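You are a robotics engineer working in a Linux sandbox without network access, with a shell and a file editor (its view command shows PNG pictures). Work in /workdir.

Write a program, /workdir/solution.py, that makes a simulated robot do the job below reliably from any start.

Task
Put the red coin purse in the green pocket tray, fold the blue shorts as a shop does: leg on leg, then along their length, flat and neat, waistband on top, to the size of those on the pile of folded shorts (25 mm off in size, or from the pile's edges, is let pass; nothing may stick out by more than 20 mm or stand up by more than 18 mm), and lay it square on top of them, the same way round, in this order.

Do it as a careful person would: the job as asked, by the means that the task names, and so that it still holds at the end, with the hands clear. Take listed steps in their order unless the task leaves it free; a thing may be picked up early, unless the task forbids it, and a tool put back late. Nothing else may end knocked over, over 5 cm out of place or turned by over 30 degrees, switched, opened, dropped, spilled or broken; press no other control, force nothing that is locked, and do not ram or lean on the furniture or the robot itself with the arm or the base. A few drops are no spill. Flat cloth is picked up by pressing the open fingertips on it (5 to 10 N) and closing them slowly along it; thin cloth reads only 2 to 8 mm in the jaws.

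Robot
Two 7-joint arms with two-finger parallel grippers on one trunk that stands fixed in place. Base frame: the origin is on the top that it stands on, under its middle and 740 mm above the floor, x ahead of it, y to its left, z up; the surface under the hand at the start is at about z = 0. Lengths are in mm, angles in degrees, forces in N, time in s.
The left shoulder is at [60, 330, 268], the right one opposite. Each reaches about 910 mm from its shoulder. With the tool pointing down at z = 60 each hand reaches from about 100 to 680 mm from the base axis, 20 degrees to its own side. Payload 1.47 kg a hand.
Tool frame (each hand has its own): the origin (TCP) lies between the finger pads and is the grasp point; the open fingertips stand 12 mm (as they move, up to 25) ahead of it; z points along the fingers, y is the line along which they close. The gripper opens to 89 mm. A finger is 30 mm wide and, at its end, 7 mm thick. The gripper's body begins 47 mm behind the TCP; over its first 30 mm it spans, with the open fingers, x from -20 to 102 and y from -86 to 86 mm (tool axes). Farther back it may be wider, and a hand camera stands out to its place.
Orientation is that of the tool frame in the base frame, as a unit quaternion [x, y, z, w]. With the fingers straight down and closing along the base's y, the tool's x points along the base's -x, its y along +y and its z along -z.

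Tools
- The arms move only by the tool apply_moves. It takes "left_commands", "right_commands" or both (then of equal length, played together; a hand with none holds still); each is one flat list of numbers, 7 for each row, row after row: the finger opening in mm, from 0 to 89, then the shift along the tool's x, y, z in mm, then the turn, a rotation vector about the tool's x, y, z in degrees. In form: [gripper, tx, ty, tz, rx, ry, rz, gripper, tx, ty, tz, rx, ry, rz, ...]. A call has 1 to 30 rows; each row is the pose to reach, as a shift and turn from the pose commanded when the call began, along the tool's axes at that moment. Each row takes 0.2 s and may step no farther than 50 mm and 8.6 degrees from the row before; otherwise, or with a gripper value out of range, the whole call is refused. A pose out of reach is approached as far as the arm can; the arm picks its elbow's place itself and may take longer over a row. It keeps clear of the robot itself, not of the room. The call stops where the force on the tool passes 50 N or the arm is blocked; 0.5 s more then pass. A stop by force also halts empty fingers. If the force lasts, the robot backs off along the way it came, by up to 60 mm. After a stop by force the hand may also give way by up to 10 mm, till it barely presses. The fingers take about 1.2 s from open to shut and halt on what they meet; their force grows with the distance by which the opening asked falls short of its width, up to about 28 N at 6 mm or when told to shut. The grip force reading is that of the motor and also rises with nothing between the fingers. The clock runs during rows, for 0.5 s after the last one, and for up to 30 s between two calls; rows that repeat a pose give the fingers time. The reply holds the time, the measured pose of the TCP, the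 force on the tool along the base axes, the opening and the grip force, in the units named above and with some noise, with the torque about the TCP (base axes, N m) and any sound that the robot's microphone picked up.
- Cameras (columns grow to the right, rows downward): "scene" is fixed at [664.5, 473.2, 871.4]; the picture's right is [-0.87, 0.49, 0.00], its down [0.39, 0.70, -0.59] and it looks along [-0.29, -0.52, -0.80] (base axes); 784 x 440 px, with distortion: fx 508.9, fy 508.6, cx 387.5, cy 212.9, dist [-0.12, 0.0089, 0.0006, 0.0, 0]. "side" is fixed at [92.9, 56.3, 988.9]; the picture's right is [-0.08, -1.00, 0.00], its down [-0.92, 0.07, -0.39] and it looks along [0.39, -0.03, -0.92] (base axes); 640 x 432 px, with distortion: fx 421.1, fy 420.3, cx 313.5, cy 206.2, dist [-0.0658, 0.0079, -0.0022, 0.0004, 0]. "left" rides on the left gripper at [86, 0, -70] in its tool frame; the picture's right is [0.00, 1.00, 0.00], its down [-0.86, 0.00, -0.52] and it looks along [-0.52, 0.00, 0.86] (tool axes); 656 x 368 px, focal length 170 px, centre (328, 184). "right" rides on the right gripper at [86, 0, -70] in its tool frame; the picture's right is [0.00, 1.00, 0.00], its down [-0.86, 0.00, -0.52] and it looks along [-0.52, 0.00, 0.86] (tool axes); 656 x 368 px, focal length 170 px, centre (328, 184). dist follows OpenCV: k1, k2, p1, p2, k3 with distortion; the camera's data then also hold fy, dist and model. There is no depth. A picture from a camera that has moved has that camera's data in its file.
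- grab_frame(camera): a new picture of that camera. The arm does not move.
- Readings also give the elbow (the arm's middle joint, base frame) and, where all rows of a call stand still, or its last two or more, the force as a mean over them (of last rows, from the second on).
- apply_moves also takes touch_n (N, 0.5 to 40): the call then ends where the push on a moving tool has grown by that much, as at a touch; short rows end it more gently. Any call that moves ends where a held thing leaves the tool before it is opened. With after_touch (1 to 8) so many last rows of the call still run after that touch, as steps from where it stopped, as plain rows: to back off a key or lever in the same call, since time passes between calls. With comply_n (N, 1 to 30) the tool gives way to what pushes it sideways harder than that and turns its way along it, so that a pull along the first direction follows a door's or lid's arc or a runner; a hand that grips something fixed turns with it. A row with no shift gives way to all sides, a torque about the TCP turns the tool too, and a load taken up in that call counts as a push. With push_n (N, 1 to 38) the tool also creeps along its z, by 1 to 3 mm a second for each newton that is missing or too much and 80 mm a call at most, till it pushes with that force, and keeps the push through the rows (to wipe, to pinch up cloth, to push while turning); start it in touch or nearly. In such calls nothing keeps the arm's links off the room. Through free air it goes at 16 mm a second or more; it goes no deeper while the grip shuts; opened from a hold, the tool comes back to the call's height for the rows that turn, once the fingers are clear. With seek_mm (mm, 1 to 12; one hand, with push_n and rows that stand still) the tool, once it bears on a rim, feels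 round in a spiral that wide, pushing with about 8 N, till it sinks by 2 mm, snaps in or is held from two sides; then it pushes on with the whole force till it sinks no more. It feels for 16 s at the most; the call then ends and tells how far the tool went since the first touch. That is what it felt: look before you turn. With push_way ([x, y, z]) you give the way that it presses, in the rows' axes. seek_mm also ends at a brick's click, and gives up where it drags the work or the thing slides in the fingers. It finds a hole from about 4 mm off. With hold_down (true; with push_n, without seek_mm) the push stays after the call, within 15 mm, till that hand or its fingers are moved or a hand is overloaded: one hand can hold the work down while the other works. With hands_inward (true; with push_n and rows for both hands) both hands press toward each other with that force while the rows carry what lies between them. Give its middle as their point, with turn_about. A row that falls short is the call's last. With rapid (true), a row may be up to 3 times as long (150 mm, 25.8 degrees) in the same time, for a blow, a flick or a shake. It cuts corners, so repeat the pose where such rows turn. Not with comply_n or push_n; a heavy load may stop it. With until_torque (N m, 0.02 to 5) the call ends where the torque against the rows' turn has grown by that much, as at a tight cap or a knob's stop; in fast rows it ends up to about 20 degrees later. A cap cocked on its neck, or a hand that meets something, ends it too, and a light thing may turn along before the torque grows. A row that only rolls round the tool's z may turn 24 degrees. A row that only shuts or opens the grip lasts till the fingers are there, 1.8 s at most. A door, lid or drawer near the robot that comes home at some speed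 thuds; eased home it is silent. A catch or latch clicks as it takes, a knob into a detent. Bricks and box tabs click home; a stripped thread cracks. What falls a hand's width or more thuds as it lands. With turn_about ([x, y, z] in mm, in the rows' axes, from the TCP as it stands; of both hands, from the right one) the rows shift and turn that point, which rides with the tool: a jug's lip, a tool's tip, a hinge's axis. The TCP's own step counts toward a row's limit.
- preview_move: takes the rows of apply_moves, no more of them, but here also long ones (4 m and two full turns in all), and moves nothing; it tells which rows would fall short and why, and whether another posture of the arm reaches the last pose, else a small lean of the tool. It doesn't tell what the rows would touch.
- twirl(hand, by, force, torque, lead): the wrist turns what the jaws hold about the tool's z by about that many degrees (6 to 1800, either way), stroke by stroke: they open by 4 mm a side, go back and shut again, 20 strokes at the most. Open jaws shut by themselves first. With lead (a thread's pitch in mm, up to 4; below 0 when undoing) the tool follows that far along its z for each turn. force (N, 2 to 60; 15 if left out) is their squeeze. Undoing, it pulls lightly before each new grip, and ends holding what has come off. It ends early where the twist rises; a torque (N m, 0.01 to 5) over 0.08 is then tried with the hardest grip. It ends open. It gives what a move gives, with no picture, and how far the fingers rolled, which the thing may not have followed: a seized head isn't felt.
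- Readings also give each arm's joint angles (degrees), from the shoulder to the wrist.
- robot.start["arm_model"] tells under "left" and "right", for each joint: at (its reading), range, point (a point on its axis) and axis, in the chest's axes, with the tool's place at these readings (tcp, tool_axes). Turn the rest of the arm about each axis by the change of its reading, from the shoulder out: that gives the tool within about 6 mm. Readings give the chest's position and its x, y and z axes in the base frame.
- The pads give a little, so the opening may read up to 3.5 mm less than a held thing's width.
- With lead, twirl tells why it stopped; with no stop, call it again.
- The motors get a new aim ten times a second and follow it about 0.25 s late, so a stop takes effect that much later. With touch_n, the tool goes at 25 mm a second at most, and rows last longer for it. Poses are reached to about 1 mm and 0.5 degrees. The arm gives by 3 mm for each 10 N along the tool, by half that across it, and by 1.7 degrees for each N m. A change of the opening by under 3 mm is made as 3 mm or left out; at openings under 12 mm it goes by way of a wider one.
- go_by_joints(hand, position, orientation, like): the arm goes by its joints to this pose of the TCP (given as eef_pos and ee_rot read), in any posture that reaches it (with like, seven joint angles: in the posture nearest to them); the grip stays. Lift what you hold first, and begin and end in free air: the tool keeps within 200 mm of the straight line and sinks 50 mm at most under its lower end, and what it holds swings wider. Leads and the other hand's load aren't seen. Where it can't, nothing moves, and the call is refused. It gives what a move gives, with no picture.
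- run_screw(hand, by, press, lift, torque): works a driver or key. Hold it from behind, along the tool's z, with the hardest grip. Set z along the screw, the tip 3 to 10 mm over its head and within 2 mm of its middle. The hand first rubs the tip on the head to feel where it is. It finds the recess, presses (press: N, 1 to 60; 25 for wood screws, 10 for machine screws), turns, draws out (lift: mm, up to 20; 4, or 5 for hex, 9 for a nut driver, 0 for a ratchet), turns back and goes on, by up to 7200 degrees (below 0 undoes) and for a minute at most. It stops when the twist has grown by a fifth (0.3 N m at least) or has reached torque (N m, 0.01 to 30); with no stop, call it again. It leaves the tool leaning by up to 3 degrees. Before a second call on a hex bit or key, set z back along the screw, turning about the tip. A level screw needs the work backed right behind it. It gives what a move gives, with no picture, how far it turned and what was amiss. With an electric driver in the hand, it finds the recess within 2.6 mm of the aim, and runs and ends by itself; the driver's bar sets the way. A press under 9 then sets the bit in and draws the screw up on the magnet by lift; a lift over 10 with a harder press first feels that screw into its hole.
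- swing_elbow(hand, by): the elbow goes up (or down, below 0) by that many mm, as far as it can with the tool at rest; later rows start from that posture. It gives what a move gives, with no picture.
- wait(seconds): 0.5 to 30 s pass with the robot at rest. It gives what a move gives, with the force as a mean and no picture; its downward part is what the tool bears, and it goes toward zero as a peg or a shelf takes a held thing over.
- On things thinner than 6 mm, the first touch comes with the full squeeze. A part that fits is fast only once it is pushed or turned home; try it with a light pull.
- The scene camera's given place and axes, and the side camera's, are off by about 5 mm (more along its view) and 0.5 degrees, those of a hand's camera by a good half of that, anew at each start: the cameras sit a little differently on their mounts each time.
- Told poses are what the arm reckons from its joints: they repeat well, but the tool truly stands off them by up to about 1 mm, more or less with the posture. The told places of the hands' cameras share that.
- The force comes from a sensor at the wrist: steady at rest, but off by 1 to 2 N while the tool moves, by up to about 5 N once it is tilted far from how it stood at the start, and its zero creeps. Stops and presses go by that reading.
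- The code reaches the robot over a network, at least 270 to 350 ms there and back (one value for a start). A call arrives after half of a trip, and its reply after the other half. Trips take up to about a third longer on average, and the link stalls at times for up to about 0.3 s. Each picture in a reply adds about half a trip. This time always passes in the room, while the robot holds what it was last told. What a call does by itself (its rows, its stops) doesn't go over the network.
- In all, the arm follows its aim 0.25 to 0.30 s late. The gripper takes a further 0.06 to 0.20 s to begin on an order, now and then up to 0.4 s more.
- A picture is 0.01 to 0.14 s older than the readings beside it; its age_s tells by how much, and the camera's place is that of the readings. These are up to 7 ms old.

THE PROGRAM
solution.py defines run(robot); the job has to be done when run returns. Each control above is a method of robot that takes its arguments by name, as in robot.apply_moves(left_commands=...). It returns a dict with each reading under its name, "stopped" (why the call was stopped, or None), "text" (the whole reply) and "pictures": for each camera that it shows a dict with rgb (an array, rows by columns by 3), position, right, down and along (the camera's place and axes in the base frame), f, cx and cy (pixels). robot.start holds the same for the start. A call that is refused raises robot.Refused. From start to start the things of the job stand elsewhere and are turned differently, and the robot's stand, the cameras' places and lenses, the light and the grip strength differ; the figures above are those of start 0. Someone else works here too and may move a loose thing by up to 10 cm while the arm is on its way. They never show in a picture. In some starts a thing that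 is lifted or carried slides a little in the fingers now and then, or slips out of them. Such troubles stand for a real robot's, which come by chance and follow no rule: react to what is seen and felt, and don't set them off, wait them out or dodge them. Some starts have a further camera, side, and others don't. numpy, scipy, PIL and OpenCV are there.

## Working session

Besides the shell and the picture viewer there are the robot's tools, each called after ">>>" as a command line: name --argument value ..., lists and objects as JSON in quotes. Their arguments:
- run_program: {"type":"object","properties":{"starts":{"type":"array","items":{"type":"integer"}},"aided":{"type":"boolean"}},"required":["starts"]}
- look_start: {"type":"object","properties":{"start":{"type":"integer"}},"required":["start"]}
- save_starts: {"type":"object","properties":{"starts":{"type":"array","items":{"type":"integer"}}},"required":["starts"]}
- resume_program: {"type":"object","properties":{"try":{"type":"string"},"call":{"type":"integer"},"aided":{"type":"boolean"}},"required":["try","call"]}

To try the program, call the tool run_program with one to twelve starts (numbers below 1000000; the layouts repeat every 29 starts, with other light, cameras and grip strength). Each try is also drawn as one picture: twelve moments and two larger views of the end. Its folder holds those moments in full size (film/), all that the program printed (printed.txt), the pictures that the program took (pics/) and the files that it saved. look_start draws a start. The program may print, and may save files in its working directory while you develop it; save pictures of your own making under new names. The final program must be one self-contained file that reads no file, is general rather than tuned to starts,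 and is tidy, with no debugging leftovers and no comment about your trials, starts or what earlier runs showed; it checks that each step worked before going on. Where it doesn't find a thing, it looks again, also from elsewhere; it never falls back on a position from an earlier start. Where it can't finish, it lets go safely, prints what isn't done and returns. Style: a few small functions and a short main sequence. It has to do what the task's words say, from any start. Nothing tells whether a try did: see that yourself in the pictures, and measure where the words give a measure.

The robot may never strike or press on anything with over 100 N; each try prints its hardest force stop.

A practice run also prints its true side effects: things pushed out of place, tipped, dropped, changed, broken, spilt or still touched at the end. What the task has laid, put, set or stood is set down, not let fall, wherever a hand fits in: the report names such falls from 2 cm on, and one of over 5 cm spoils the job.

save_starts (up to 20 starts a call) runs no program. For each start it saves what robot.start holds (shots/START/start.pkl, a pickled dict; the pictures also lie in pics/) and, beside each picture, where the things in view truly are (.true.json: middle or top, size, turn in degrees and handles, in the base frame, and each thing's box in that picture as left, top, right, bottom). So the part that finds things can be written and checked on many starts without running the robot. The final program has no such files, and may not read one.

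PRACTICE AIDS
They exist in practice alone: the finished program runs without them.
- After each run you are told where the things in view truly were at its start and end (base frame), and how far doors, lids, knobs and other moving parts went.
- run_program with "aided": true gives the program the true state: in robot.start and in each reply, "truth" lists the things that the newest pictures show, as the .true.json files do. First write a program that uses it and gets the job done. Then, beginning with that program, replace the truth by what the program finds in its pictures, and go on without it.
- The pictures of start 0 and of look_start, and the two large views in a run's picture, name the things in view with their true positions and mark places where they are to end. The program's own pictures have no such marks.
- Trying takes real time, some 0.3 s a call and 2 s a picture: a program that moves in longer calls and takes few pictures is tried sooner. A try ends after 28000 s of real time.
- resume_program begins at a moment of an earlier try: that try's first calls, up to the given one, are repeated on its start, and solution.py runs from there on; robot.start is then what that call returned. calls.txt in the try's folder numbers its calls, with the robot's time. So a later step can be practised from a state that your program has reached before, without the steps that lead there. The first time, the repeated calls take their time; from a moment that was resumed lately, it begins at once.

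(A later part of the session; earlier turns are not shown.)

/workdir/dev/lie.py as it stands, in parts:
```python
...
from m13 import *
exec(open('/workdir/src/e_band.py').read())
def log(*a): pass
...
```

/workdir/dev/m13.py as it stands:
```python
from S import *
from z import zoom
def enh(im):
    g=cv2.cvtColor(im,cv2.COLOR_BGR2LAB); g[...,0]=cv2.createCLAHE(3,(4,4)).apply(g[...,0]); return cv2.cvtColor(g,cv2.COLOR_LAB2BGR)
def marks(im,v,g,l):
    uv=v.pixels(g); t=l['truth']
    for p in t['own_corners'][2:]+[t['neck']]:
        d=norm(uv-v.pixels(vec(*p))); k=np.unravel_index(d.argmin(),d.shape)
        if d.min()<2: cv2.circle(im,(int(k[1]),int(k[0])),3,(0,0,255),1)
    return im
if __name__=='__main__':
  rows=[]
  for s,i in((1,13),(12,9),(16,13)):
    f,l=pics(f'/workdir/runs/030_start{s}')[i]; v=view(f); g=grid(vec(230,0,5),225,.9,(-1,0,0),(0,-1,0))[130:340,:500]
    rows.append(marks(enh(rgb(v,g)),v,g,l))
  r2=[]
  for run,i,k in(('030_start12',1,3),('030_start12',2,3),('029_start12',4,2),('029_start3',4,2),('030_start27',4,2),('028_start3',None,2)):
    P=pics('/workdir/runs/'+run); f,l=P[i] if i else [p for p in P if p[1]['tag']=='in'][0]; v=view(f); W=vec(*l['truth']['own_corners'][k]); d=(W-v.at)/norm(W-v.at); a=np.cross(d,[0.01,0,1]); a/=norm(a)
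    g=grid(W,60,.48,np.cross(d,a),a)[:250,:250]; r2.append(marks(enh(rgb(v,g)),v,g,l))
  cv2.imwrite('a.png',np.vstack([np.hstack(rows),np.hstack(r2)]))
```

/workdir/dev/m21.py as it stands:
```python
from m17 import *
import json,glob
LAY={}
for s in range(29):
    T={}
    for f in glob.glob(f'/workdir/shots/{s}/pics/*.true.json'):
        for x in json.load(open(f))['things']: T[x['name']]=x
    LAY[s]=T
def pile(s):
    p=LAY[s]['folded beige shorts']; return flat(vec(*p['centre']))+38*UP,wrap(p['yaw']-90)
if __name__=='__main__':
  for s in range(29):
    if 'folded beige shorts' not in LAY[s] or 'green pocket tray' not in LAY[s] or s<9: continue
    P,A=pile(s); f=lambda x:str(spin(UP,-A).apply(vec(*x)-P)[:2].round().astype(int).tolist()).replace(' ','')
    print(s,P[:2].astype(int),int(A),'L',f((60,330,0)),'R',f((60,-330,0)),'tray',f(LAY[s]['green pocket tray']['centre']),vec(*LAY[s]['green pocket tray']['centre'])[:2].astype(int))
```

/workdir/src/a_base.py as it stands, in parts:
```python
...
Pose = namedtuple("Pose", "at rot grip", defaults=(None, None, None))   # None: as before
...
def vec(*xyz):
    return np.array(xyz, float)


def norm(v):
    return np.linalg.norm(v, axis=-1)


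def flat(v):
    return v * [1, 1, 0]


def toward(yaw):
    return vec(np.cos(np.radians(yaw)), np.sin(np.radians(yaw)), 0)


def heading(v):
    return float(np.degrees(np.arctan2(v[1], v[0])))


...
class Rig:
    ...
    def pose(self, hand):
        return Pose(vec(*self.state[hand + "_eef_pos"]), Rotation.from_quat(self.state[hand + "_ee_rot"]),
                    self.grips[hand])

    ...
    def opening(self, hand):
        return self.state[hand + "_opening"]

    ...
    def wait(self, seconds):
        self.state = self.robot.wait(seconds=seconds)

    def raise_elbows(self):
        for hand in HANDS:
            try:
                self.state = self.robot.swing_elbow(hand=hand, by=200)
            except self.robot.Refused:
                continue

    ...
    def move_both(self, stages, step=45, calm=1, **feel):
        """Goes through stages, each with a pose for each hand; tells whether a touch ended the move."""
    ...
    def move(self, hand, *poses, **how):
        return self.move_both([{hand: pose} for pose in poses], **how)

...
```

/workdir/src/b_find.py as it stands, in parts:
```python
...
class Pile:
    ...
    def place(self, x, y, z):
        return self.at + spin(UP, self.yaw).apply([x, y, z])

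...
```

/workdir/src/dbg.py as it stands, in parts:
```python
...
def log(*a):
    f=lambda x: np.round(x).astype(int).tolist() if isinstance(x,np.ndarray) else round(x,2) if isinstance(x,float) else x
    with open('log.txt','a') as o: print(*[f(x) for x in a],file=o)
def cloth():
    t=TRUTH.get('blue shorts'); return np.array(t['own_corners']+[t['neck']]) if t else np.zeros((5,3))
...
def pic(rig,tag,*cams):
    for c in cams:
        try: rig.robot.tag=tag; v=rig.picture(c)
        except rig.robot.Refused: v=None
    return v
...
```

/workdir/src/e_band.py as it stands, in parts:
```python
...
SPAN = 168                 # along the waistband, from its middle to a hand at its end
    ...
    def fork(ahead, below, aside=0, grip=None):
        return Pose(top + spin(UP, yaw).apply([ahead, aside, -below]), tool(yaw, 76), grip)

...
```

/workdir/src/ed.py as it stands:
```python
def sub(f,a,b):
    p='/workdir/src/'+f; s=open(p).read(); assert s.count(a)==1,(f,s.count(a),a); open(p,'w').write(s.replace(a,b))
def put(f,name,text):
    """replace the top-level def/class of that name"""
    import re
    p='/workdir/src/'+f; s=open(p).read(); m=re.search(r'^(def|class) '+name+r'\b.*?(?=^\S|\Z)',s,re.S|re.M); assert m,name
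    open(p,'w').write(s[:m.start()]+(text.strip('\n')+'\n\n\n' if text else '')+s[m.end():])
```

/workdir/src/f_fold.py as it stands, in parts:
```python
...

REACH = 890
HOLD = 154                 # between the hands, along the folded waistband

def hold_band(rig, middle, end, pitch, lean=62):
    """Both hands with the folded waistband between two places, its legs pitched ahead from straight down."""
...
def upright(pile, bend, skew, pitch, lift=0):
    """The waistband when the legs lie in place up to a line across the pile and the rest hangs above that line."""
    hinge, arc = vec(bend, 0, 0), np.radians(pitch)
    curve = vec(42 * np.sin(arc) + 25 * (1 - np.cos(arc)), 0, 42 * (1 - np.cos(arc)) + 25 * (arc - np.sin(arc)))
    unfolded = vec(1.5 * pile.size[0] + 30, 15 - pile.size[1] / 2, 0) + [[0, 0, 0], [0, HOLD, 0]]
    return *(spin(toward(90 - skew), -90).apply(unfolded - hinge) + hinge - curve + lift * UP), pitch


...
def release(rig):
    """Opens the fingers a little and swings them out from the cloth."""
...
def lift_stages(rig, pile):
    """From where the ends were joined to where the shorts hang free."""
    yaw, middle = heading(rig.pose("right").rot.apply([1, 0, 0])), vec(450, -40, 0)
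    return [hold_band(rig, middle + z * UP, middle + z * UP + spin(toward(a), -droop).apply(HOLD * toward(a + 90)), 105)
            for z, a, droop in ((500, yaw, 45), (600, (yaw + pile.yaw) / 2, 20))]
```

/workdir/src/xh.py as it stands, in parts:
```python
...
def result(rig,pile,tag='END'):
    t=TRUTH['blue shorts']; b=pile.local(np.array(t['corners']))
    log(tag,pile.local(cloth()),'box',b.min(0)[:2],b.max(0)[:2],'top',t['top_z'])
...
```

```bash
cd /workdir/src; cat dbg.py xh.py x5.py x7.py; cat mk v; cat ../dev/g.sh
```

```text
# ================= development only =================
import json as _json, time as _time, traceback as _tb
_T0=_time.time(); TRUTH={}; RIG=[None]
def log(*a):
    f=lambda x: np.round(x).astype(int).tolist() if isinstance(x,np.ndarray) else round(x,2) if isinstance(x,float) else x
    with open('log.txt','a') as o: print(*[f(x) for x in a],file=o)
def cloth():
    t=TRUTH.get('blue shorts'); return np.array(t['own_corners']+[t['neck']]) if t else np.zeros((5,3))
class Spy:
    def __init__(s,r):
        s.r=r; s.start=dict(r.start); s.Refused=r.Refused; s.last=r.start; s.n=0; s.np=0; s.tag=''
        if 'arm_model' not in s.start: s.start['arm_model']=ARM_MODEL
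        for t in r.start.get('truth') or []: TRUTH[t['name']]=t
    def __getattr__(s,name):
        def call(**kw):
            who=[f.name for f in _tb.extract_stack()[:-1] if f.name not in('move','move_both','<listcomp>','picture','travel','wait','pic')][-1]
            s.n+=1
            try: L=getattr(s.r,name)(**kw)
            except s.Refused as e:
                log(f'#{s.n} {who} REFUSED',str(e)[:80],kw.get('hand'),np.array(kw.get('position',[])),np.array(kw.get('like',[]))); raise
            for t in L.get('truth') or []: TRUTH[t['name']]=t
            I=lambda v:' '.join('%.0f'%x for x in v)
            if name=='grab_frame':
                t=TRUTH.get('blue shorts')
                with open('piclog.txt','a') as f: print(_json.dumps({'cam':kw['camera'],'tag':s.tag or who,'truth':t,**{k:s.last[k] for h in HANDS for k in(h+'_eef_pos',h+'_ee_rot',h+'_opening')}}),file=f)
                log(f'#{s.n}   pic{s.np}',kw['camera'],s.tag or who,*((str(cloth().astype(int).tolist()).replace(', ',','),t['top_z']) if t else ())); s.np+=1; s.tag=''
            elif 'left_eef_pos' in L:
                s.last=L; hs=[h for h in HANDS if h+'_commands' in kw or kw.get('hand')==h]
                log(f"#{s.n} [{_time.time()-_T0:.0f}s t={L['time']:.0f}] {who}{'*' if name=='go_by_joints' else ''}",*[f"{h[0].upper()}({I(L[h+'_eef_pos'])}) o={L[h+'_opening']} F({I(L[h+'_ft_force'])}) q({I(L[h+'_joint angles'])})" for h in hs],(L['stopped'] or '')[:100])
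                x=[l[:150] for l in L['text'].split('\n') if l and not l.startswith(('left_','right_','chest','time','stopped in','stops so')) and 'allow a turn' not in l]
                if x: log('      !',x)
            return L
        return call
def pic(rig,tag,*cams):
    for c in cams:
        try: rig.robot.tag=tag; v=rig.picture(c)
        except rig.robot.Refused: v=None
    return v
def resume(robot):
    rig=Rig(robot)
    for h in HANDS: rig.grips[h]=0 if rig.opening(h)<12 else min(89,rig.opening(h))
    return rig
def variant(robot,n):
    return int(abs(robot.start['pictures']['scene']['position']).sum()*10+.5)%n
_run=run; _print=print
def print(*a,**k):
    _print(*a,**k)
    if not k: log('PRINT',*a)
def run(robot):
    try: _run(Spy(robot))
    except Exception as e: log('CRASH',_tb.format_exc()[-700:])
ARM_MODEL={'left': {'at': [60.6, -20.62, -21.25, 114.76, -7.37, 84.55, -138.79], 'range': [[-175.0, 175.0], [-116.0, 118.0], [-175.0, 175.0], [-3.0, 181.0], [-175.0, 175.0], [-95.0, 178.0], [-175.0, 175.0]], 'point': [[60.0, 330.0, 0.0], [60.0, 330.0, 0.0], [9.4, 419.9, 274.3], [48.4, 389.3, 291.5], [316.6, 167.0, 335.8], [316.6, 167.0, 335.8], [373.8, 116.8, 238.9]], 'axis': [[0.0, 0.0, -1.0], [0.8712, 0.4909, 0.0], [0.1729, -0.3068, -0.9359], [0.6454, 0.7531, -0.1277], [-0.748, 0.657, 0.0939], [0.6599, 0.7513, 0.0001], [-0.0008, 0.0006, 1.0]], 'slides': [False, False, False, False, False, False, False], 'tcp': [373.9, 116.7, 89.1], 'tool_axes': [[-1.0, 0.0015, -0.0008], [0.0015, 1.0, -0.0006], [0.0008, -0.0006, -1.0]]}, 'right': {'at': [62.43, -34.53, -24.76, 123.76, -13.71, 88.27, -137.92], 'range': [[-175.0, 175.0], [-116.0, 118.0], [-175.0, 175.0], [-3.0, 181.0], [-175.0, 175.0], [-95.0, 178.0], [-175.0, 175.0]], 'point': [[60.0, -330.0, 0.0], [60.0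, -330.0, 0.0], [-16.9, -477.2, 241.4], [20.8, -452.6, 268.4], [289.0, -235.5, 333.5], [289.0, -235.5, 333.5], [345.5, -184.5, 236.5]], 'axis': [[0.0, 0.0, 1.0], [-0.8865, 0.4628, 0.0], [-0.2623, -0.5025, 0.8238], [-0.6453, 0.7261, 0.2374], [0.7423, 0.6694, -0.0298], [-0.6697, 0.7426, 0.0005], [0.0, 0.0007, -1.0]], 'slides': [False, False, False, False, False, False, False], 'tcp': [345.5, -184.4, 86.7], 'tool_axes': [[-1.0, 0.0005, 0.0], [0.0005, 1.0, 0.0007], [0.0, 0.0007, -1.0]]}}
KEYS={0: [676, -215], 1: [295, -381], 2: [325, -497], 3: [416, -709], 4: [415, -639], 5: [639, -218], 6: [297, -616], 7: [347, -622], 8: [322, -496], 9: [264, -629], 10: [365, -608], 11: [321, -632], 12: [375, -540], 13: [437, -523], 14: [681, -211], 15: [295, -666], 16: [772, 303], 17: [262, -485], 18: [671, -210], 19: [270, -654], 20: [304, -615], 21: [380, -654], 22: [312, -611], 23: [691, -207], 24: [296, -627], 25: [425, -581], 26: [291, -549], 27: [97, -579], 28: [401, -558]}
def layout():
    c=TRUTH['blue shorts']['centre']
    return min(KEYS,key=lambda k:np.hypot(KEYS[k][0]-c[0],KEYS[k][1]-c[1]))
def held(C,A,droop,pl,pr,w=164,tw=0):
    v=toward(A+90); b=spin(toward(A),-droop).apply(v)
    Rr=spin(v,-pr)*tool(A-90,-min(90-droop,62)); Rl=spin(b,-pl)*tool(A-90,max(droop-10,0),tw)
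    return {'right':Pose(C,Rr),'left':Pose(C+w*b+Rl.apply(35*UP),Rl)}
def rel(rig,tag,h,k):
    p=rig.pose(h); c=cloth(); log(tag,p.rot.inv().apply(c[k]-p.at),rig.opening(h),'CW2',int(norm(c[4]-c[2])),'CW3',int(norm(c[4]-c[3])))
def result(rig,pile,tag='END'):
    t=TRUTH['blue shorts']; b=pile.local(np.array(t['corners']))
    log(tag,pile.local(cloth()),'box',b.min(0)[:2],b.max(0)[:2],'top',t['top_z'])
def truepile():
    t=TRUTH['folded beige shorts']; p=Pile.__new__(Pile); p.at=flat(vec(*t['centre']))+38*UP; p.yaw=wrap(t['yaw']-90); p.size=vec(274,304,0); p.at=p.place(0,-3,0); return p
def rezip(rig):
    r=rig.pose('right'); top=r.at; yaw=heading(r.rot.apply([1,0,0]))
    fork=lambda ahead,below,grip=None: Pose(top+spin(UP,yaw).apply([ahead,0,-below]),tool(yaw,76),grip)
    rig.move("left", fork(-31, 120), fork(-31, 120, grip=18), Pose()); rig.move("left", fork(-33, SPAN), Pose(grip=SHUT), step=10)
def dofold(rig,pile):
    pic(rig,'zip','left'); p=rig.pose('left'); log('WTOOL',rig.robot.n,p.rot.inv().apply(cloth()[2:]-p.at),rig.opening('left'))
    st=fold_stages(rig,pile); rig.move_both(lift_stages(rig,pile)+st[:1],calm=6); rig.raise_elbows(); rig.wait(2)
    pic(rig,'hang','scene'); result(rig,pile,'HANG')
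    rig.move_both(st[1:4],step=25,calm=3); rig.raise_elbows(); pic(rig,'turn','scene'); result(rig,pile,'TURN')
    rig.move_both(st[4:],step=25); release(rig); log('N',rig.robot.n)
def profile(rig,pile):
    for a in (0,80):
        rots=[tool(pile.yaw+a+d,t,180) for d in(0,20,-20) for t in(75,60)]
        try: rig.travel('right',[[Pose(pile.at+30*UP-235*toward(heading(r.apply(UP)))-r.apply(CAMERA),r)] for r in rots],[0,1,5,6,5,6],False); pic(rig,'prof','right')
        except Trouble: pass
def finish(rig,pile):
    rig.park('left'); rig.robot.tag='top'; rig.look('right',pile.at,330); pic(rig,'end','scene'); result(rig,pile)
def run(robot):
    rig=Rig(robot)
    views=[View(p,rig.opening(n) if n in HANDS else None) for n,p in robot.start['pictures'].items()]
    at={t:locate(views,t) for t in (PURSE,TRAY,HEAP,PILE)}
    at={t:search(rig,t) if p is None else p for t,p in at.items()}
    tray=stow_purse(rig,at[PURSE],at[TRAY])
    h=min(HANDS,key=lambda h:rig.distance(h,at[PILE])); rig.park(OTHER[h])
    pile=Pile(inspect(rig,h,PILE,at[PILE],380)[0])
    h,sense=lift_shorts(rig,at[HEAP]); o=OTHER[h]; log('PICK',h,sense)
    rig.travel(o,[[side_view(o,hang_pose(h,1).at-DROP*UP,a) for a in(102,120)]])
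    hang(rig,h,sense)
    take_free_corner(rig,o,sense)
    yaw=np.clip(heading(tray.at),-18,0)
    lay_band(rig,yaw,{o:0,h:90+90*sense})
    join_ends(rig,take_middle(rig,yaw))
    dofold(rig,pile); finish(rig,pile)
def run(robot):
    rig=resume(robot); pic(rig,'x','scene'); pile=truepile(); rezip(rig); dofold(rig,pile); finish(rig,pile); profile(rig,pile)
#!/bin/bash
# mk [experiment] : builds solution.py with the development logger
cd /workdir/src; cat [a-h]_*.py xh.py $1 dbg.py > ../solution.py; python3 -m py_compile ../solution.py && rm -rf ../__pycache__ ../dev/a.png
#!/bin/bash
# v 'A,B=1,2' experiment.py
cd /workdir/src; (echo "$1"; cat $2) > /tmp/xv.py; ./mk /tmp/xv.py
#!/bin/bash
# g.sh run pattern
for d in /workdir/runs/$1_*; do echo "== ${d##*start}"; grep -h -E "${2:-XXX}|Trouble:|Error|REFUSED|PRINT" $d/log.txt | sed -E 's/ \[[0-9]+s t=[0-9]+\]//; s/, /,/g' | cut -c1-${3:-200}; done
```

```bash
cd /workdir/src; cat ed.py; cat ../dev/fo.py; python3 - <<'E'
import re
s=open('xh.py').read()
s=s.replace('fork(-31, 120), fork(-31, 120, grip=18), Pose()); rig.move("left", fork(-33, SPAN)','fork(ZIP, 120), fork(ZIP, 120, grip=18), Pose()); rig.move("left", fork(ZIP-2, SPAN)')
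open('xh.py','w').write(s)
s=open('f_fold.py').read()
s=s.replace('''    yaw, middle = heading(rig.pose("right").rot.apply([1, 0, 0])), vec(450, -40, 0)
''','''    yaw = heading(rig.pose("right").rot.apply([1, 0, 0]))
    middle = flat(rig.pose("right").at) - BACK * toward(yaw)
''')
open('f_fold.py','w').write(s)
E
./v 'HOLD=147; ZIP=-31; BACK=0; LAYS=((-75,15,105,55),(-75,15,105),(30,13,97),(132,0,90))' x7.py
```

```text
def sub(f,a,b):
    p='/workdir/src/'+f; s=open(p).read(); assert s.count(a)==1,(f,s.count(a),a); open(p,'w').write(s.replace(a,b))
def put(f,name,text):
    """replace the top-level def/class of that name"""
    import re
    p='/workdir/src/'+f; s=open(p).read(); m=re.search(r'^(def|class) '+name+r'\b.*?(?=^\S|\Z)',s,re.S|re.M); assert m,name
    open(p,'w').write(s[:m.start()]+(text.strip('\n')+'\n\n\n' if text else '')+s[m.end():])
# fo.py runs N : hang, turn, top, end, profiles in one row per run
import sys
from m13 import *
from m21 import LAY,pile
PX={9:(vec(551,-325,38),-46)}
rows=[]; N=int(sys.argv[2])
for d in sorted(glob.glob(f'/workdir/runs/{sys.argv[1]}')):
    if not os.path.exists(d+'/piclog.txt'): continue
    s=int(d.split('start')[1])%29; P,A=PX.get(s) or pile(s); ims=[]; pr=[]
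    for f,l in pics(d):
        t=l['tag']
        if t not in('hang','turn','top','prof'): continue
        v=view(f)
        if t=='prof':
            e=flat(P-v.at); e/=norm(e); g=grid(P+25*UP,280,560/(2*N),-UP,np.cross(e,UP))[N-N//4:N+N//4,:2*N]; pr.append(enh(rgb(v,g))); continue
        if t=='top': g=grid(P+12*UP,215,430/N,-toward(A),-toward(A+90))[:N,:N]
        else:
            W,r=(P+230*UP-60*toward(A),290) if t=='hang' else (P+70*UP,240)
            e=(W-v.at)/norm(W-v.at); a=np.cross(e,[0.01,0,1]); a/=norm(a); g=grid(W,r,2*r/N,np.cross(e,a),a)[:N,:N]
        im=enh(rgb(v,g)); im=marks(im,v,g,l) if l['truth'] else im
        if t=='top': k=N/430; cv2.rectangle(im,(int((215-149)*k),int((215-137)*k)),(int((215+155)*k),int((215+137)*k)),(0,255,255),1)
        ims.append(cv2.putText(im.copy(),d[-11:].replace('_start',':').strip('/')+' '+str(l['truth'] and l['truth']['top_z']),(2,14),0,.45,(0,255,255),1))
    Z=lambda h,w:np.zeros((h,w,3),np.uint8)
    rows.append(np.hstack((ims+[Z(N,N)]*3)[:3]+[np.vstack((pr+[Z(N//2,2*N)]*2)[:2])]))
cv2.imwrite('a.png',np.vstack(rows))
```

>>> resume_program --try "081_start12" --call 66 --aided true

```text
start 12: the program ran to its end; ended at 186 s after 23 calls; force stops 0; side effects: none; picture: runs/088_start12/film.png
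truly, at the start (base frame, mm): red coin purse middle [381.0, -217.0, 10.0], turned 143.0 degrees; din dish top [463.0, -66.0, 4.0], turned 125.0 degrees; blue shorts middle [375.0, -540.0, 34.0], its own corners (two of the hem, then the upper outer ends) [[389.0, -584.0, 1.0], [496.0, -511.0, 1.0], [442.0, -422.0, 5.0], [302.0, -475.0, 2.0]], the middle of its top edge [429.0, -484.0, 1.0], 18% lying open; green pocket tray middle [463.0, -66.0, 11.0], turned 125.0 degrees; folded beige shorts middle [666.0, -202.0, 30.0], turned 48.0 degrees; folded grey shorts middle [688.0, -206.0, 14.0], turned 46.0 degrees; linen board middle [670.0, -201.0, 3.0], turned 47.0 degrees
truly, at the end (base frame, mm): red coin purse middle [463.0, -63.0, 14.0], turned -146.0 degrees; din dish top [463.0, -65.0, 4.0], turned 125.0 degrees; blue shorts middle [663.0, -197.0, 56.0], its own corners (two of the hem, then the upper outer ends) [[714.0, -40.0, 32.0], [776.0, -90.0, 29.0], [573.0, -97.0, 55.0], [582.0, -94.0, 42.0]], the middle of its top edge [466.0, -235.0, 54.0], 30% lying open; folded beige shorts middle [666.0, -202.0, 30.0], turned 48.0 degrees; folded grey shorts middle [688.0, -206.0, 14.0], turned 46.0 degrees; linen board middle [670.0, -201.0, 3.0], turned 47.0 degrees; green pocket tray middle [463.0, -65.0, 11.0], turned 125.0 degrees
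```

```bash
cd /workdir/src; ./v 'HOLD=150; ZIP=-40; BACK=100; LAYS=((-75,15,105,55),(-75,15,105),(30,13,97),(132,0,90))' x7.py
```

```text
(no output)
```

>>> resume_program --try "081_start12" --call 66 --aided true

```text
start 12: the program ran to its end; ended at 190 s after 23 calls; force stops 0; side effects: none; picture: runs/089_start12/film.png
truly, at the start (base frame, mm): red coin purse middle [381.0, -217.0, 10.0], turned 143.0 degrees; din dish top [463.0, -66.0, 4.0], turned 125.0 degrees; blue shorts middle [375.0, -540.0, 34.0], its own corners (two of the hem, then the upper outer ends) [[389.0, -584.0, 1.0], [496.0, -511.0, 1.0], [442.0, -422.0, 5.0], [302.0, -475.0, 2.0]], the middle of its top edge [429.0, -484.0, 1.0], 18% lying open; green pocket tray middle [463.0, -66.0, 11.0], turned 125.0 degrees; folded beige shorts middle [666.0, -202.0, 30.0], turned 48.0 degrees; folded grey shorts middle [688.0, -206.0, 14.0], turned 46.0 degrees; linen board middle [670.0, -201.0, 3.0], turned 47.0 degrees
truly, at the end (base frame, mm): red coin purse middle [463.0, -63.0, 14.0], turned -146.0 degrees; din dish top [463.0, -65.0, 4.0], turned 125.0 degrees; blue shorts middle [649.0, -217.0, 53.0], its own corners (two of the hem, then the upper outer ends) [[682.0, -43.0, 25.0], [719.0, -103.0, 40.0], [563.0, -100.0, 54.0], [571.0, -94.0, 42.0]], the middle of its top edge [458.0, -244.0, 45.0], 31% lying open; folded beige shorts middle [666.0, -202.0, 30.0], turned 48.0 degrees; folded grey shorts middle [688.0, -206.0, 14.0], turned 46.0 degrees; linen board middle [670.0, -201.0, 3.0], turned 47.0 degrees; green pocket tray middle [463.0, -65.0, 11.0], turned 125.0 degrees
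```

```bash
cd /workdir/dev; ./g.sh '08[89]' "^(WTOOL|HANG|TURN|END)" 170; python3 fo.py '08[89]_*' 2
```

```text
== 12
WTOOL 4 [[-23,-3,-14],[-27,5,-13],[164,-4,-42]] 7.5
HANG [[-107,155,101],[3,158,56],[-118,148,469],[-118,152,459],[-134,1,527]] box [-151,-11] [12,196] top 565.0
TURN [[-69,150,-2],[7,160,-9],[61,37,254],[61,44,247],[70,-139,264]] box [-66,-130] [157,161] top 302.0
END [[-73,156,-6],[7,160,-9],[-139,19,17],[-135,27,4],[-127,-155,16]] box [-127,-155] [142,165] top 102.0
== 12
WTOOL 4 [[-14,-2,-5],[-19,2,-4],[170,-5,-38]] 6.8
HANG [[-83,133,34],[-26,123,40],[-107,150,473],[-108,156,467],[-142,0,518]] box [-105,-88] [-12,186] top 560.0
TURN [[-88,138,0],[-27,112,2],[70,34,255],[70,42,251],[69,-144,259]] box [-95,-153] [148,145] top 299.0
END [[-95,132,-13],[-27,112,2],[-145,10,16],[-143,20,4],[-126,-167,7]] box [-126,-167] [121,139] top 90.0Traceback (most recent call last):
  File "/workdir/dev/fo.py", line 15, in <module>
    e=flat(P-v.at); e/=norm(e); g=grid(P+25*UP,280,560/(2*N),-UP,np.cross(e,UP))[N-N//4:N+N//4,:2*N]; pr.append(enh(rgb(v,g))); continue
                                                                                                                    ~~~^^^^^
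  File "/workdir/dev/S.py", line 5, in rgb
    def rgb(v,points): return v.sample(np.ascontiguousarray(v.rgb[:,:,::-1]),points,0)
                              ~~~~~~~~^^^^^^^^^^^^^^^^^^^^^^^^^^^^^^^^^^^^^^^^^^^^^^^^
  File "/workdir/src/a_base.py", line 298, in sample
    return cv2.remap(layer, where, None, cv2.INTER_LINEAR, borderValue=outside)
           ~~~~~~~~~^^^^^^^^^^^^^^^^^^^^^^^^^^^^^^^^^^^^^^^^^^^^^^^^^^^^^^^^^^^
cv2.error: OpenCV(4.12.0) /io/opencv/modules/imgproc/src/imgwarp.cpp:1703: error: (-215:Assertion failed) !_map1.empty() in function 'remap'
```

View /workdir/dev/a.png

```text
The path /workdir/dev/a.png does not exist. Please provide a valid path.
```

```bash
cd /workdir/dev; python3 fo.py '08[89]_*' 260
```

```text
(no output)
```

View /workdir/dev/a.png

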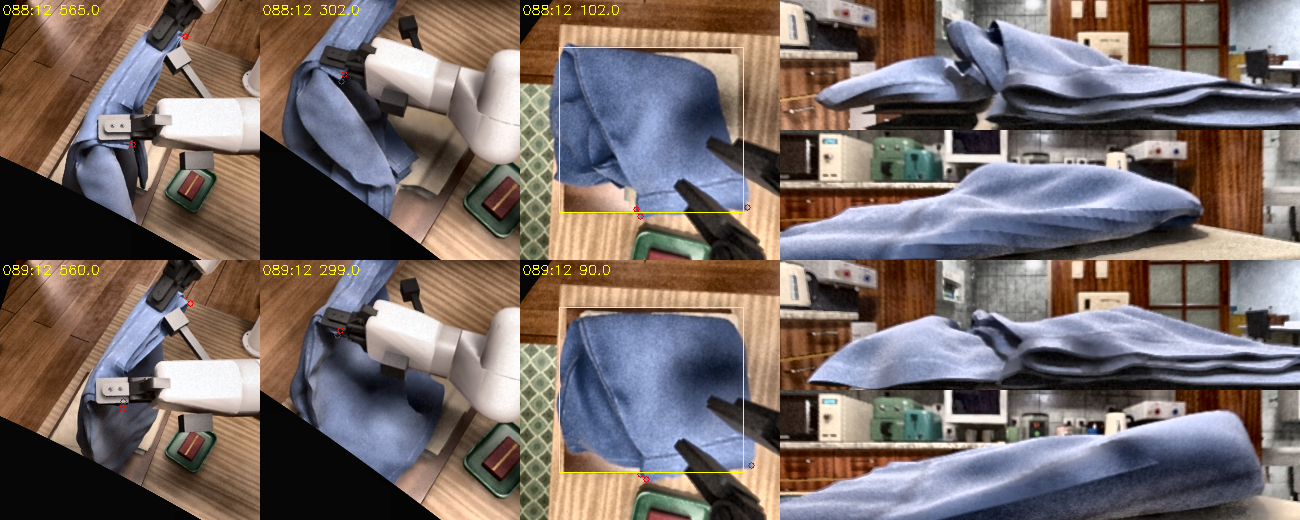

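```bash
cd /workdir/dev; ./g.sh '081' "^(WTOOL|HANG|TURN|END)" 170 | grep -A4 -E "== (12|2|20|19|9)$"; python3 fo.py '081_start[129]*' 220; python3 -c "
import cv2,numpy as np
a=cv2.imread('a.png')[:,:660]; r=[a[i:i+220] for i in range(0,len(a),220) if a[i:i+220].max()>0]; r+=[r[0]*0]*(len(r)%2)
cv2.imwrite('a.png',np.vstack([np.hstack(r[i:i+2]) for i in range(0,len(r),2)]))"; grep -A14 WTOOL ../runs/081_start12/log.txt | grep -v pic | cut -c1-230; grep -A14 WTOOL ../runs/089_start12/log.txt | grep -v pic | cut -c1-230
```

```text
== 12
WTOOL 70 [[-21,-2,-7],[-27,6,-4],[164,-3,-35]] 7.2
HANG [[-76,141,42],[-22,132,50],[-109,153,473],[-105,159,467],[-144,-12,530]] box [-116,-86] [-10,187] top 568.0
TURN [[-85,154,-12],[-27,126,2],[72,28,258],[74,35,256],[70,-157,262]] box [-92,-162] [139,150] top 300.0
END [[-84,150,-22],[-26,126,2],[-148,4,12],[-145,13,-1],[-131,-169,6]] box [-131,-169] [126,145] top 79.0
--
== 19
WTOOL 71 [[-16,-2,8],[-14,0,-20],[169,-6,-35]] 6.0
HANG [[-68,138,52],[-32,101,31],[-94,142,472],[-122,133,468],[-148,-17,523]] box [-122,-110] [-10,138] top 561.0
TURN [[-64,149,14],[-31,89,5],[76,16,253],[47,12,251],[69,-157,259]] box [-67,-163] [146,149] top 297.0
END [[-62,147,15],[-30,89,5],[-110,12,16],[-143,4,0],[-128,-173,13]] box [-128,-173] [129,147] top 91.0
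== 2
WTOOL 82 [[-17,-2,15],[-18,-3,-6],[166,-1,-36]] 6.8
HANG [[-96,122,43],[-29,110,43],[-91,141,477],[-115,134,476],[-144,-16,524]] box [-127,-101] [-23,171] top 564.0
TURN [[-81,129,10],[-22,120,2],[92,23,258],[68,22,258],[69,-156,259]] box [-93,-166] [156,129] top 303.0
END [[-86,130,2],[-22,121,2],[-137,8,16],[-152,8,-1],[-148,-169,3]] box [-148,-171] [139,125] top 79.0
== 20
WTOOL 71 [[-16,-3,3],[-16,-1,-17],[169,-10,-29]] 5.2
HANG [[-70,144,48],[-23,121,34],[-103,138,470],[-122,132,467],[-142,-18,522]] box [-147,-74] [-5,154] top 560.0
TURN [[-67,157,8],[-23,130,2],[77,19,252],[56,18,250],[75,-158,258]] box [-72,-163] [141,161] top 296.0
END [[-65,155,10],[-23,130,1],[-116,15,17],[-139,11,3],[-122,-168,15]] box [-126,-170] [139,160] top 84.0
== 9
WTOOL 83 [[-16,-2,11],[-23,5,-13],[159,0,-32]] 5.6
HANG [[-81,135,52],[-38,95,30],[-93,142,473],[-118,141,460],[-146,-11,511]] box [-113,-107] [-24,185] top 560.0
TURN [[-78,156,-13],[-37,93,2],[86,18,254],[60,27,247],[68,-149,250]] box [-84,-166] [151,154] top 294.0
END [[-77,158,-8],[-37,93,2],[-108,14,15],[-134,21,4],[-130,-158,6]] box [-128,-163] [117,156] top 96.0
WTOOL 70 [[-21, -2, -7], [-27, 6, -4], [164, -3, -35]] 7.2
SHORT 0.0 65.61
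#71 [689s t=154] stretch_band L(672 -42 518) o=7.2 F(-6 -3 -1) q(28 12 4 89 -131 19 62) R(560 -147 560) o=7.5 F(5 3 -2) q(-9 -19 22 102 15 48 76) 
#72 [695s t=155] raise_elbows L(672 -42 517) o=7.2 F(-6 -3 -1) q(28 12 4 89 -131 19 62) 
      ! ['left hand out of reach, approached as far as the arm can: row 1']
#73 [702s t=156] raise_elbows R(560 -147 560) o=7.5 F(6 3 -2) q(-9 -19 22 102 15 48 76) 
      ! ['right hand out of reach, approached as far as the arm can: row 1']
SHORT 0.0 65.61
#74 [717s t=159] stretch_band L(679 -35 516) o=7.2 F(-3 -1 -1) q(28 12 4 88 -129 19 60) stopped in row 10 (left hand): the force on the tool changed by as much as was asked; the commanded 
SHORT 0.0 65.61
SPAN 157.95
HANG [[-76, 141, 42], [-22, 132, 50], [-109, 153, 473], [-105, 159, 467], [-144, -12, 530]] box [-116, -86] [-10, 187] top 568.0
#76 [758s t=164] run L(730 -246 295) o=6.8 F(-2 -2 -1) q(38 60 8 46 -141 23 46) R(634 -390 293) o=7.5 F(1 2 -1) q(-1 2 -19 121 80 50 -22) 
#77 [768s t=165] raise_elbows L(730 -246 294) o=6.8 F(-2 -2 -1) q(38 60 8 46 -141 23 47) 
WTOOL 4 [[-14, -2, -5], [-19, 2, -4], [170, -5, -38]] 6.8
SHORT 0.0 65.0
#5 [67s t=154] dofold L(686 -34 514) o=7.2 F(-5 -2 -1) q(33 13 -3 87 -130 18 63) R(573 -141 553) o=7.5 F(3 2 -2) q(-6 -16 21 100 12 47 78) 
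#6 [71s t=155] raise_elbows L(686 -34 514) o=7.2 F(-5 -2 -1) q(33 13 -3 87 -131 18 63) 
      ! ['left hand out of reach, approached as far as the arm can: row 1']
#7 [74s t=156] raise_elbows R(574 -141 553) o=7.5 F(4 2 -2) q(-6 -16 21 100 12 47 78) 
      ! ['right hand out of reach, approached as far as the arm can: row 1']
#8 [82s t=159] dofold 
HANG [[-83, 133, 34], [-26, 123, 40], [-107, 150, 473], [-108, 156, 467], [-142, 0, 518]] box [-105, -88] [-12, 186] top 560.0
#10 [101s t=164] dofold L(735 -239 291) o=6.8 F(-1 -0 -1) q(40 60 0 45 -140 20 51) R(645 -382 294) o=7.2 F(-0 1 -1) q(-0 4 -18 120 82 49 -21) 
#11 [105s t=165] raise_elbows L(736 -238 291) o=6.8 F(-1 0 -1) q(40 60 0 45 -140 20 52) 
      ! ['left hand out of reach, approached as far as the arm can: row 1']
#12 [108s t=167] raise_elbows R(645 -382 294) o=7.2 F(-0 1 -1) q(0 4 -18 120 82 49 -21) 
      ! ['right hand out of reach, approached as far as the arm can: row 1']
```

View /workdir/dev/a.png

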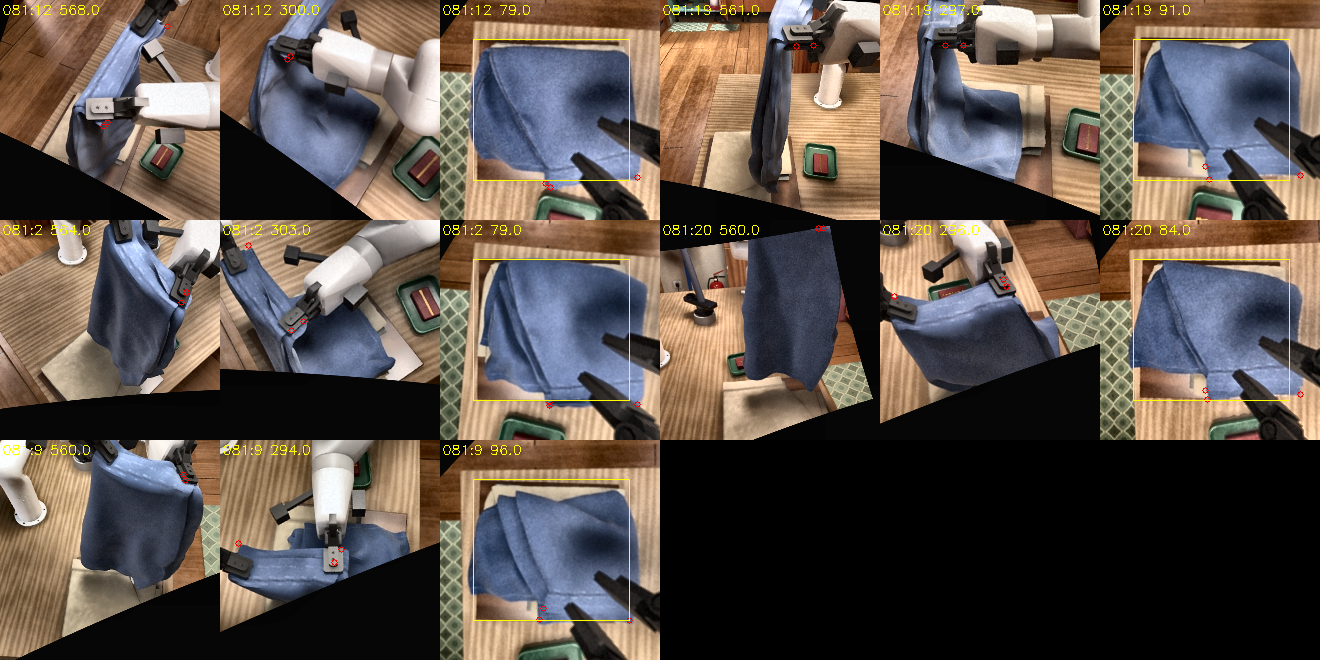

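```bash
cd /workdir/src; python3 - <<'E'
from ed import *
sub('e_band.py','fork(-31, 120), fork(-31, 120, grip=18)','fork(-39, 120), fork(-39, 120, grip=18)')
sub('e_band.py','fork(-33, SPAN)','fork(-42, SPAN - 4)')
sub('xh.py','fork(ZIP, 120), fork(ZIP, 120, grip=18), Pose()); rig.move("left", fork(ZIP-2, SPAN)','fork(-39, 120), fork(-39, 120, grip=18), Pose()); rig.move("left", fork(-42, SPAN-4)')
sub('f_fold.py','BACK *','60 *')
sub('f_fold.py','REACH = 890\nHOLD = 154 ','HOLD = 150 ')
put('f_fold.py','fold_stages','''
def fold_stages(pile, hand, lack):
    """Poses that lay the legs away from the robot and bring the waistband back, for a hand that lacks some reach."""
    def level(x, z, *angles):
        return vec(x, 15 - pile.size[1] / 2, z), vec(x + 10, 15 + HOLD - pile.size[1] / 2, z), *angles

    far, short, stages = pile.size[0] / 2, vec(max(lack - SPARE, 0), 0, 0), []
    lays = [upright(pile, *how) for how in LAYS]
    for middle, end, *angles in lays + [level(15, 175, 80), level(-30, 135, 74), level(-70, 95, 66, 52),
                                        level(8 - far, 46, 52, 42), level(6 - far, 34, 52, 42)]:
        tight, free = (end, middle) if hand == "left" else (middle, end)
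        tight[0] = min(tight[0], far - 72 - min(lack, SPARE))
        free[0] = min(free[0], tight[0] + TWIST)
        centre, half = (middle + end) / 2 - short, (end - middle) / norm(end - middle) * HOLD / 2
        stages.append((pile.place(*centre - half), pile.place(*centre + half), *angles))
    return stages
''')
put('xh.py','dofold','''
def dofold(rig,pile):
    pic(rig,'zip','left'); p=rig.pose('left'); log('WTOOL',rig.robot.n,p.rot.inv().apply(cloth()[2:]-p.at),rig.opening('left'))
    st=[hold_band(rig,*s) for s in fold_stages(pile,'left',LACK)]; rig.move_both(lift_stages(rig,pile)+st[:1],calm=6); rig.raise_elbows(); rig.wait(2)
    pic(rig,'hang','scene'); result(rig,pile,'HANG')
    rig.move_both(st[1:4],step=25,calm=3); rig.raise_elbows(); pic(rig,'turn','scene'); result(rig,pile,'TURN')
    rig.move_both(st[4:],step=25); release(rig); log('N',rig.robot.n)
''')
E
./v 'SPARE=90; TWIST=50; LACK=90; LAYS=((-75,15,105,55),(-75,15,105),(30,13,97),(132,0,90))' x7.py
```

```text
(no output)
```

>>> resume_program --try "081_start12" --call 66 --aided true

```text
start 12: the program ran to its end; ended at 191 s after 23 calls; force stops 0; side effects: none; picture: runs/090_start12/film.png
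truly, at the start (base frame, mm): red coin purse middle [381.0, -217.0, 10.0], turned 143.0 degrees; din dish top [463.0, -66.0, 4.0], turned 125.0 degrees; blue shorts middle [375.0, -540.0, 34.0], its own corners (two of the hem, then the upper outer ends) [[389.0, -584.0, 1.0], [496.0, -511.0, 1.0], [442.0, -422.0, 5.0], [302.0, -475.0, 2.0]], the middle of its top edge [429.0, -484.0, 1.0], 18% lying open; green pocket tray middle [463.0, -66.0, 11.0], turned 125.0 degrees; folded beige shorts middle [666.0, -202.0, 30.0], turned 48.0 degrees; folded grey shorts middle [688.0, -206.0, 14.0], turned 46.0 degrees; linen board middle [670.0, -201.0, 3.0], turned 47.0 degrees
truly, at the end (base frame, mm): red coin purse middle [463.0, -63.0, 14.0], turned -146.0 degrees; din dish top [463.0, -65.0, 4.0], turned 125.0 degrees; blue shorts middle [663.0, -184.0, 55.0], its own corners (two of the hem, then the upper outer ends) [[737.0, -40.0, 10.0], [762.0, -80.0, 34.0], [564.0, -90.0, 50.0], [574.0, -88.0, 34.0]], the middle of its top edge [462.0, -237.0, 49.0], 28% lying open; folded beige shorts middle [666.0, -202.0, 30.0], turned 48.0 degrees; folded grey shorts middle [688.0, -206.0, 14.0], turned 46.0 degrees; linen board middle [670.0, -201.0, 3.0], turned 47.0 degrees; green pocket tray middle [463.0, -65.0, 11.0], turned 125.0 degrees
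```

```bash
cd /workdir/src; ./v 'SPARE=90; TWIST=0; LACK=30; LAYS=((-75,15,105,55),(-75,15,105),(30,13,97),(132,0,90))' x7.py
```

```text
(no output)
```

>>> resume_program --try "081_start12" --call 66 --aided true

```text
start 12: the program ran to its end; ended at 190 s after 23 calls; force stops 0; side effects: none; picture: runs/091_start12/film.png
truly, at the start (base frame, mm): red coin purse middle [381.0, -217.0, 10.0], turned 143.0 degrees; din dish top [463.0, -66.0, 4.0], turned 125.0 degrees; blue shorts middle [375.0, -540.0, 34.0], its own corners (two of the hem, then the upper outer ends) [[389.0, -584.0, 1.0], [496.0, -511.0, 1.0], [442.0, -422.0, 5.0], [302.0, -475.0, 2.0]], the middle of its top edge [429.0, -484.0, 1.0], 18% lying open; green pocket tray middle [463.0, -66.0, 11.0], turned 125.0 degrees; folded beige shorts middle [666.0, -202.0, 30.0], turned 48.0 degrees; folded grey shorts middle [688.0, -206.0, 14.0], turned 46.0 degrees; linen board middle [670.0, -201.0, 3.0], turned 47.0 degrees
truly, at the end (base frame, mm): red coin purse middle [463.0, -63.0, 14.0], turned -146.0 degrees; din dish top [463.0, -65.0, 4.0], turned 125.0 degrees; blue shorts middle [676.0, -190.0, 54.0], its own corners (two of the hem, then the upper outer ends) [[757.0, -36.0, 12.0], [762.0, -79.0, 33.0], [576.0, -91.0, 53.0], [586.0, -87.0, 39.0]], the middle of its top edge [466.0, -231.0, 49.0], 29% lying open; folded beige shorts middle [666.0, -202.0, 30.0], turned 48.0 degrees; folded grey shorts middle [688.0, -206.0, 14.0], turned 46.0 degrees; linen board middle [670.0, -201.0, 3.0], turned 47.0 degrees; green pocket tray middle [463.0, -65.0, 11.0], turned 125.0 degrees
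```

```bash
cd /workdir/dev; ./g.sh '09[01]' "^(WTOOL|HANG|TURN|END)" 170; python3 fo.py '09[01]_*' 240
```

```text
== 12
WTOOL 4 [[-22,-2,-5],[-27,5,-4],[163,-3,-35]] 6.8
HANG [[-134,164,101],[-10,152,50],[-110,150,470],[-109,155,461],[-135,0,527]] box [-132,-14] [5,222] top 565.0
TURN [[-56,168,-29],[-10,158,-4],[-22,37,253],[-23,45,247],[27,-138,265]] box [-51,-132] [105,178] top 303.0
END [[-56,171,-28],[-10,158,-4],[-151,18,12],[-145,26,-4],[-128,-160,11]] box [-128,-160] [106,178] top 97.0
== 12
WTOOL 4 [[-22,-2,-5],[-27,5,-4],[163,-3,-35]] 6.8
HANG [[-134,166,101],[-9,151,50],[-109,150,470],[-109,155,461],[-135,0,527]] box [-132,-14] [6,226] top 565.0
TURN [[-47,175,-26],[-10,158,-5],[40,39,253],[41,48,246],[38,-142,266]] box [-72,-144] [129,183] top 304.0
END [[-43,187,-26],[-11,159,-5],[-141,25,15],[-136,35,1],[-129,-152,11]] box [-129,-152] [83,207] top 95.0
```

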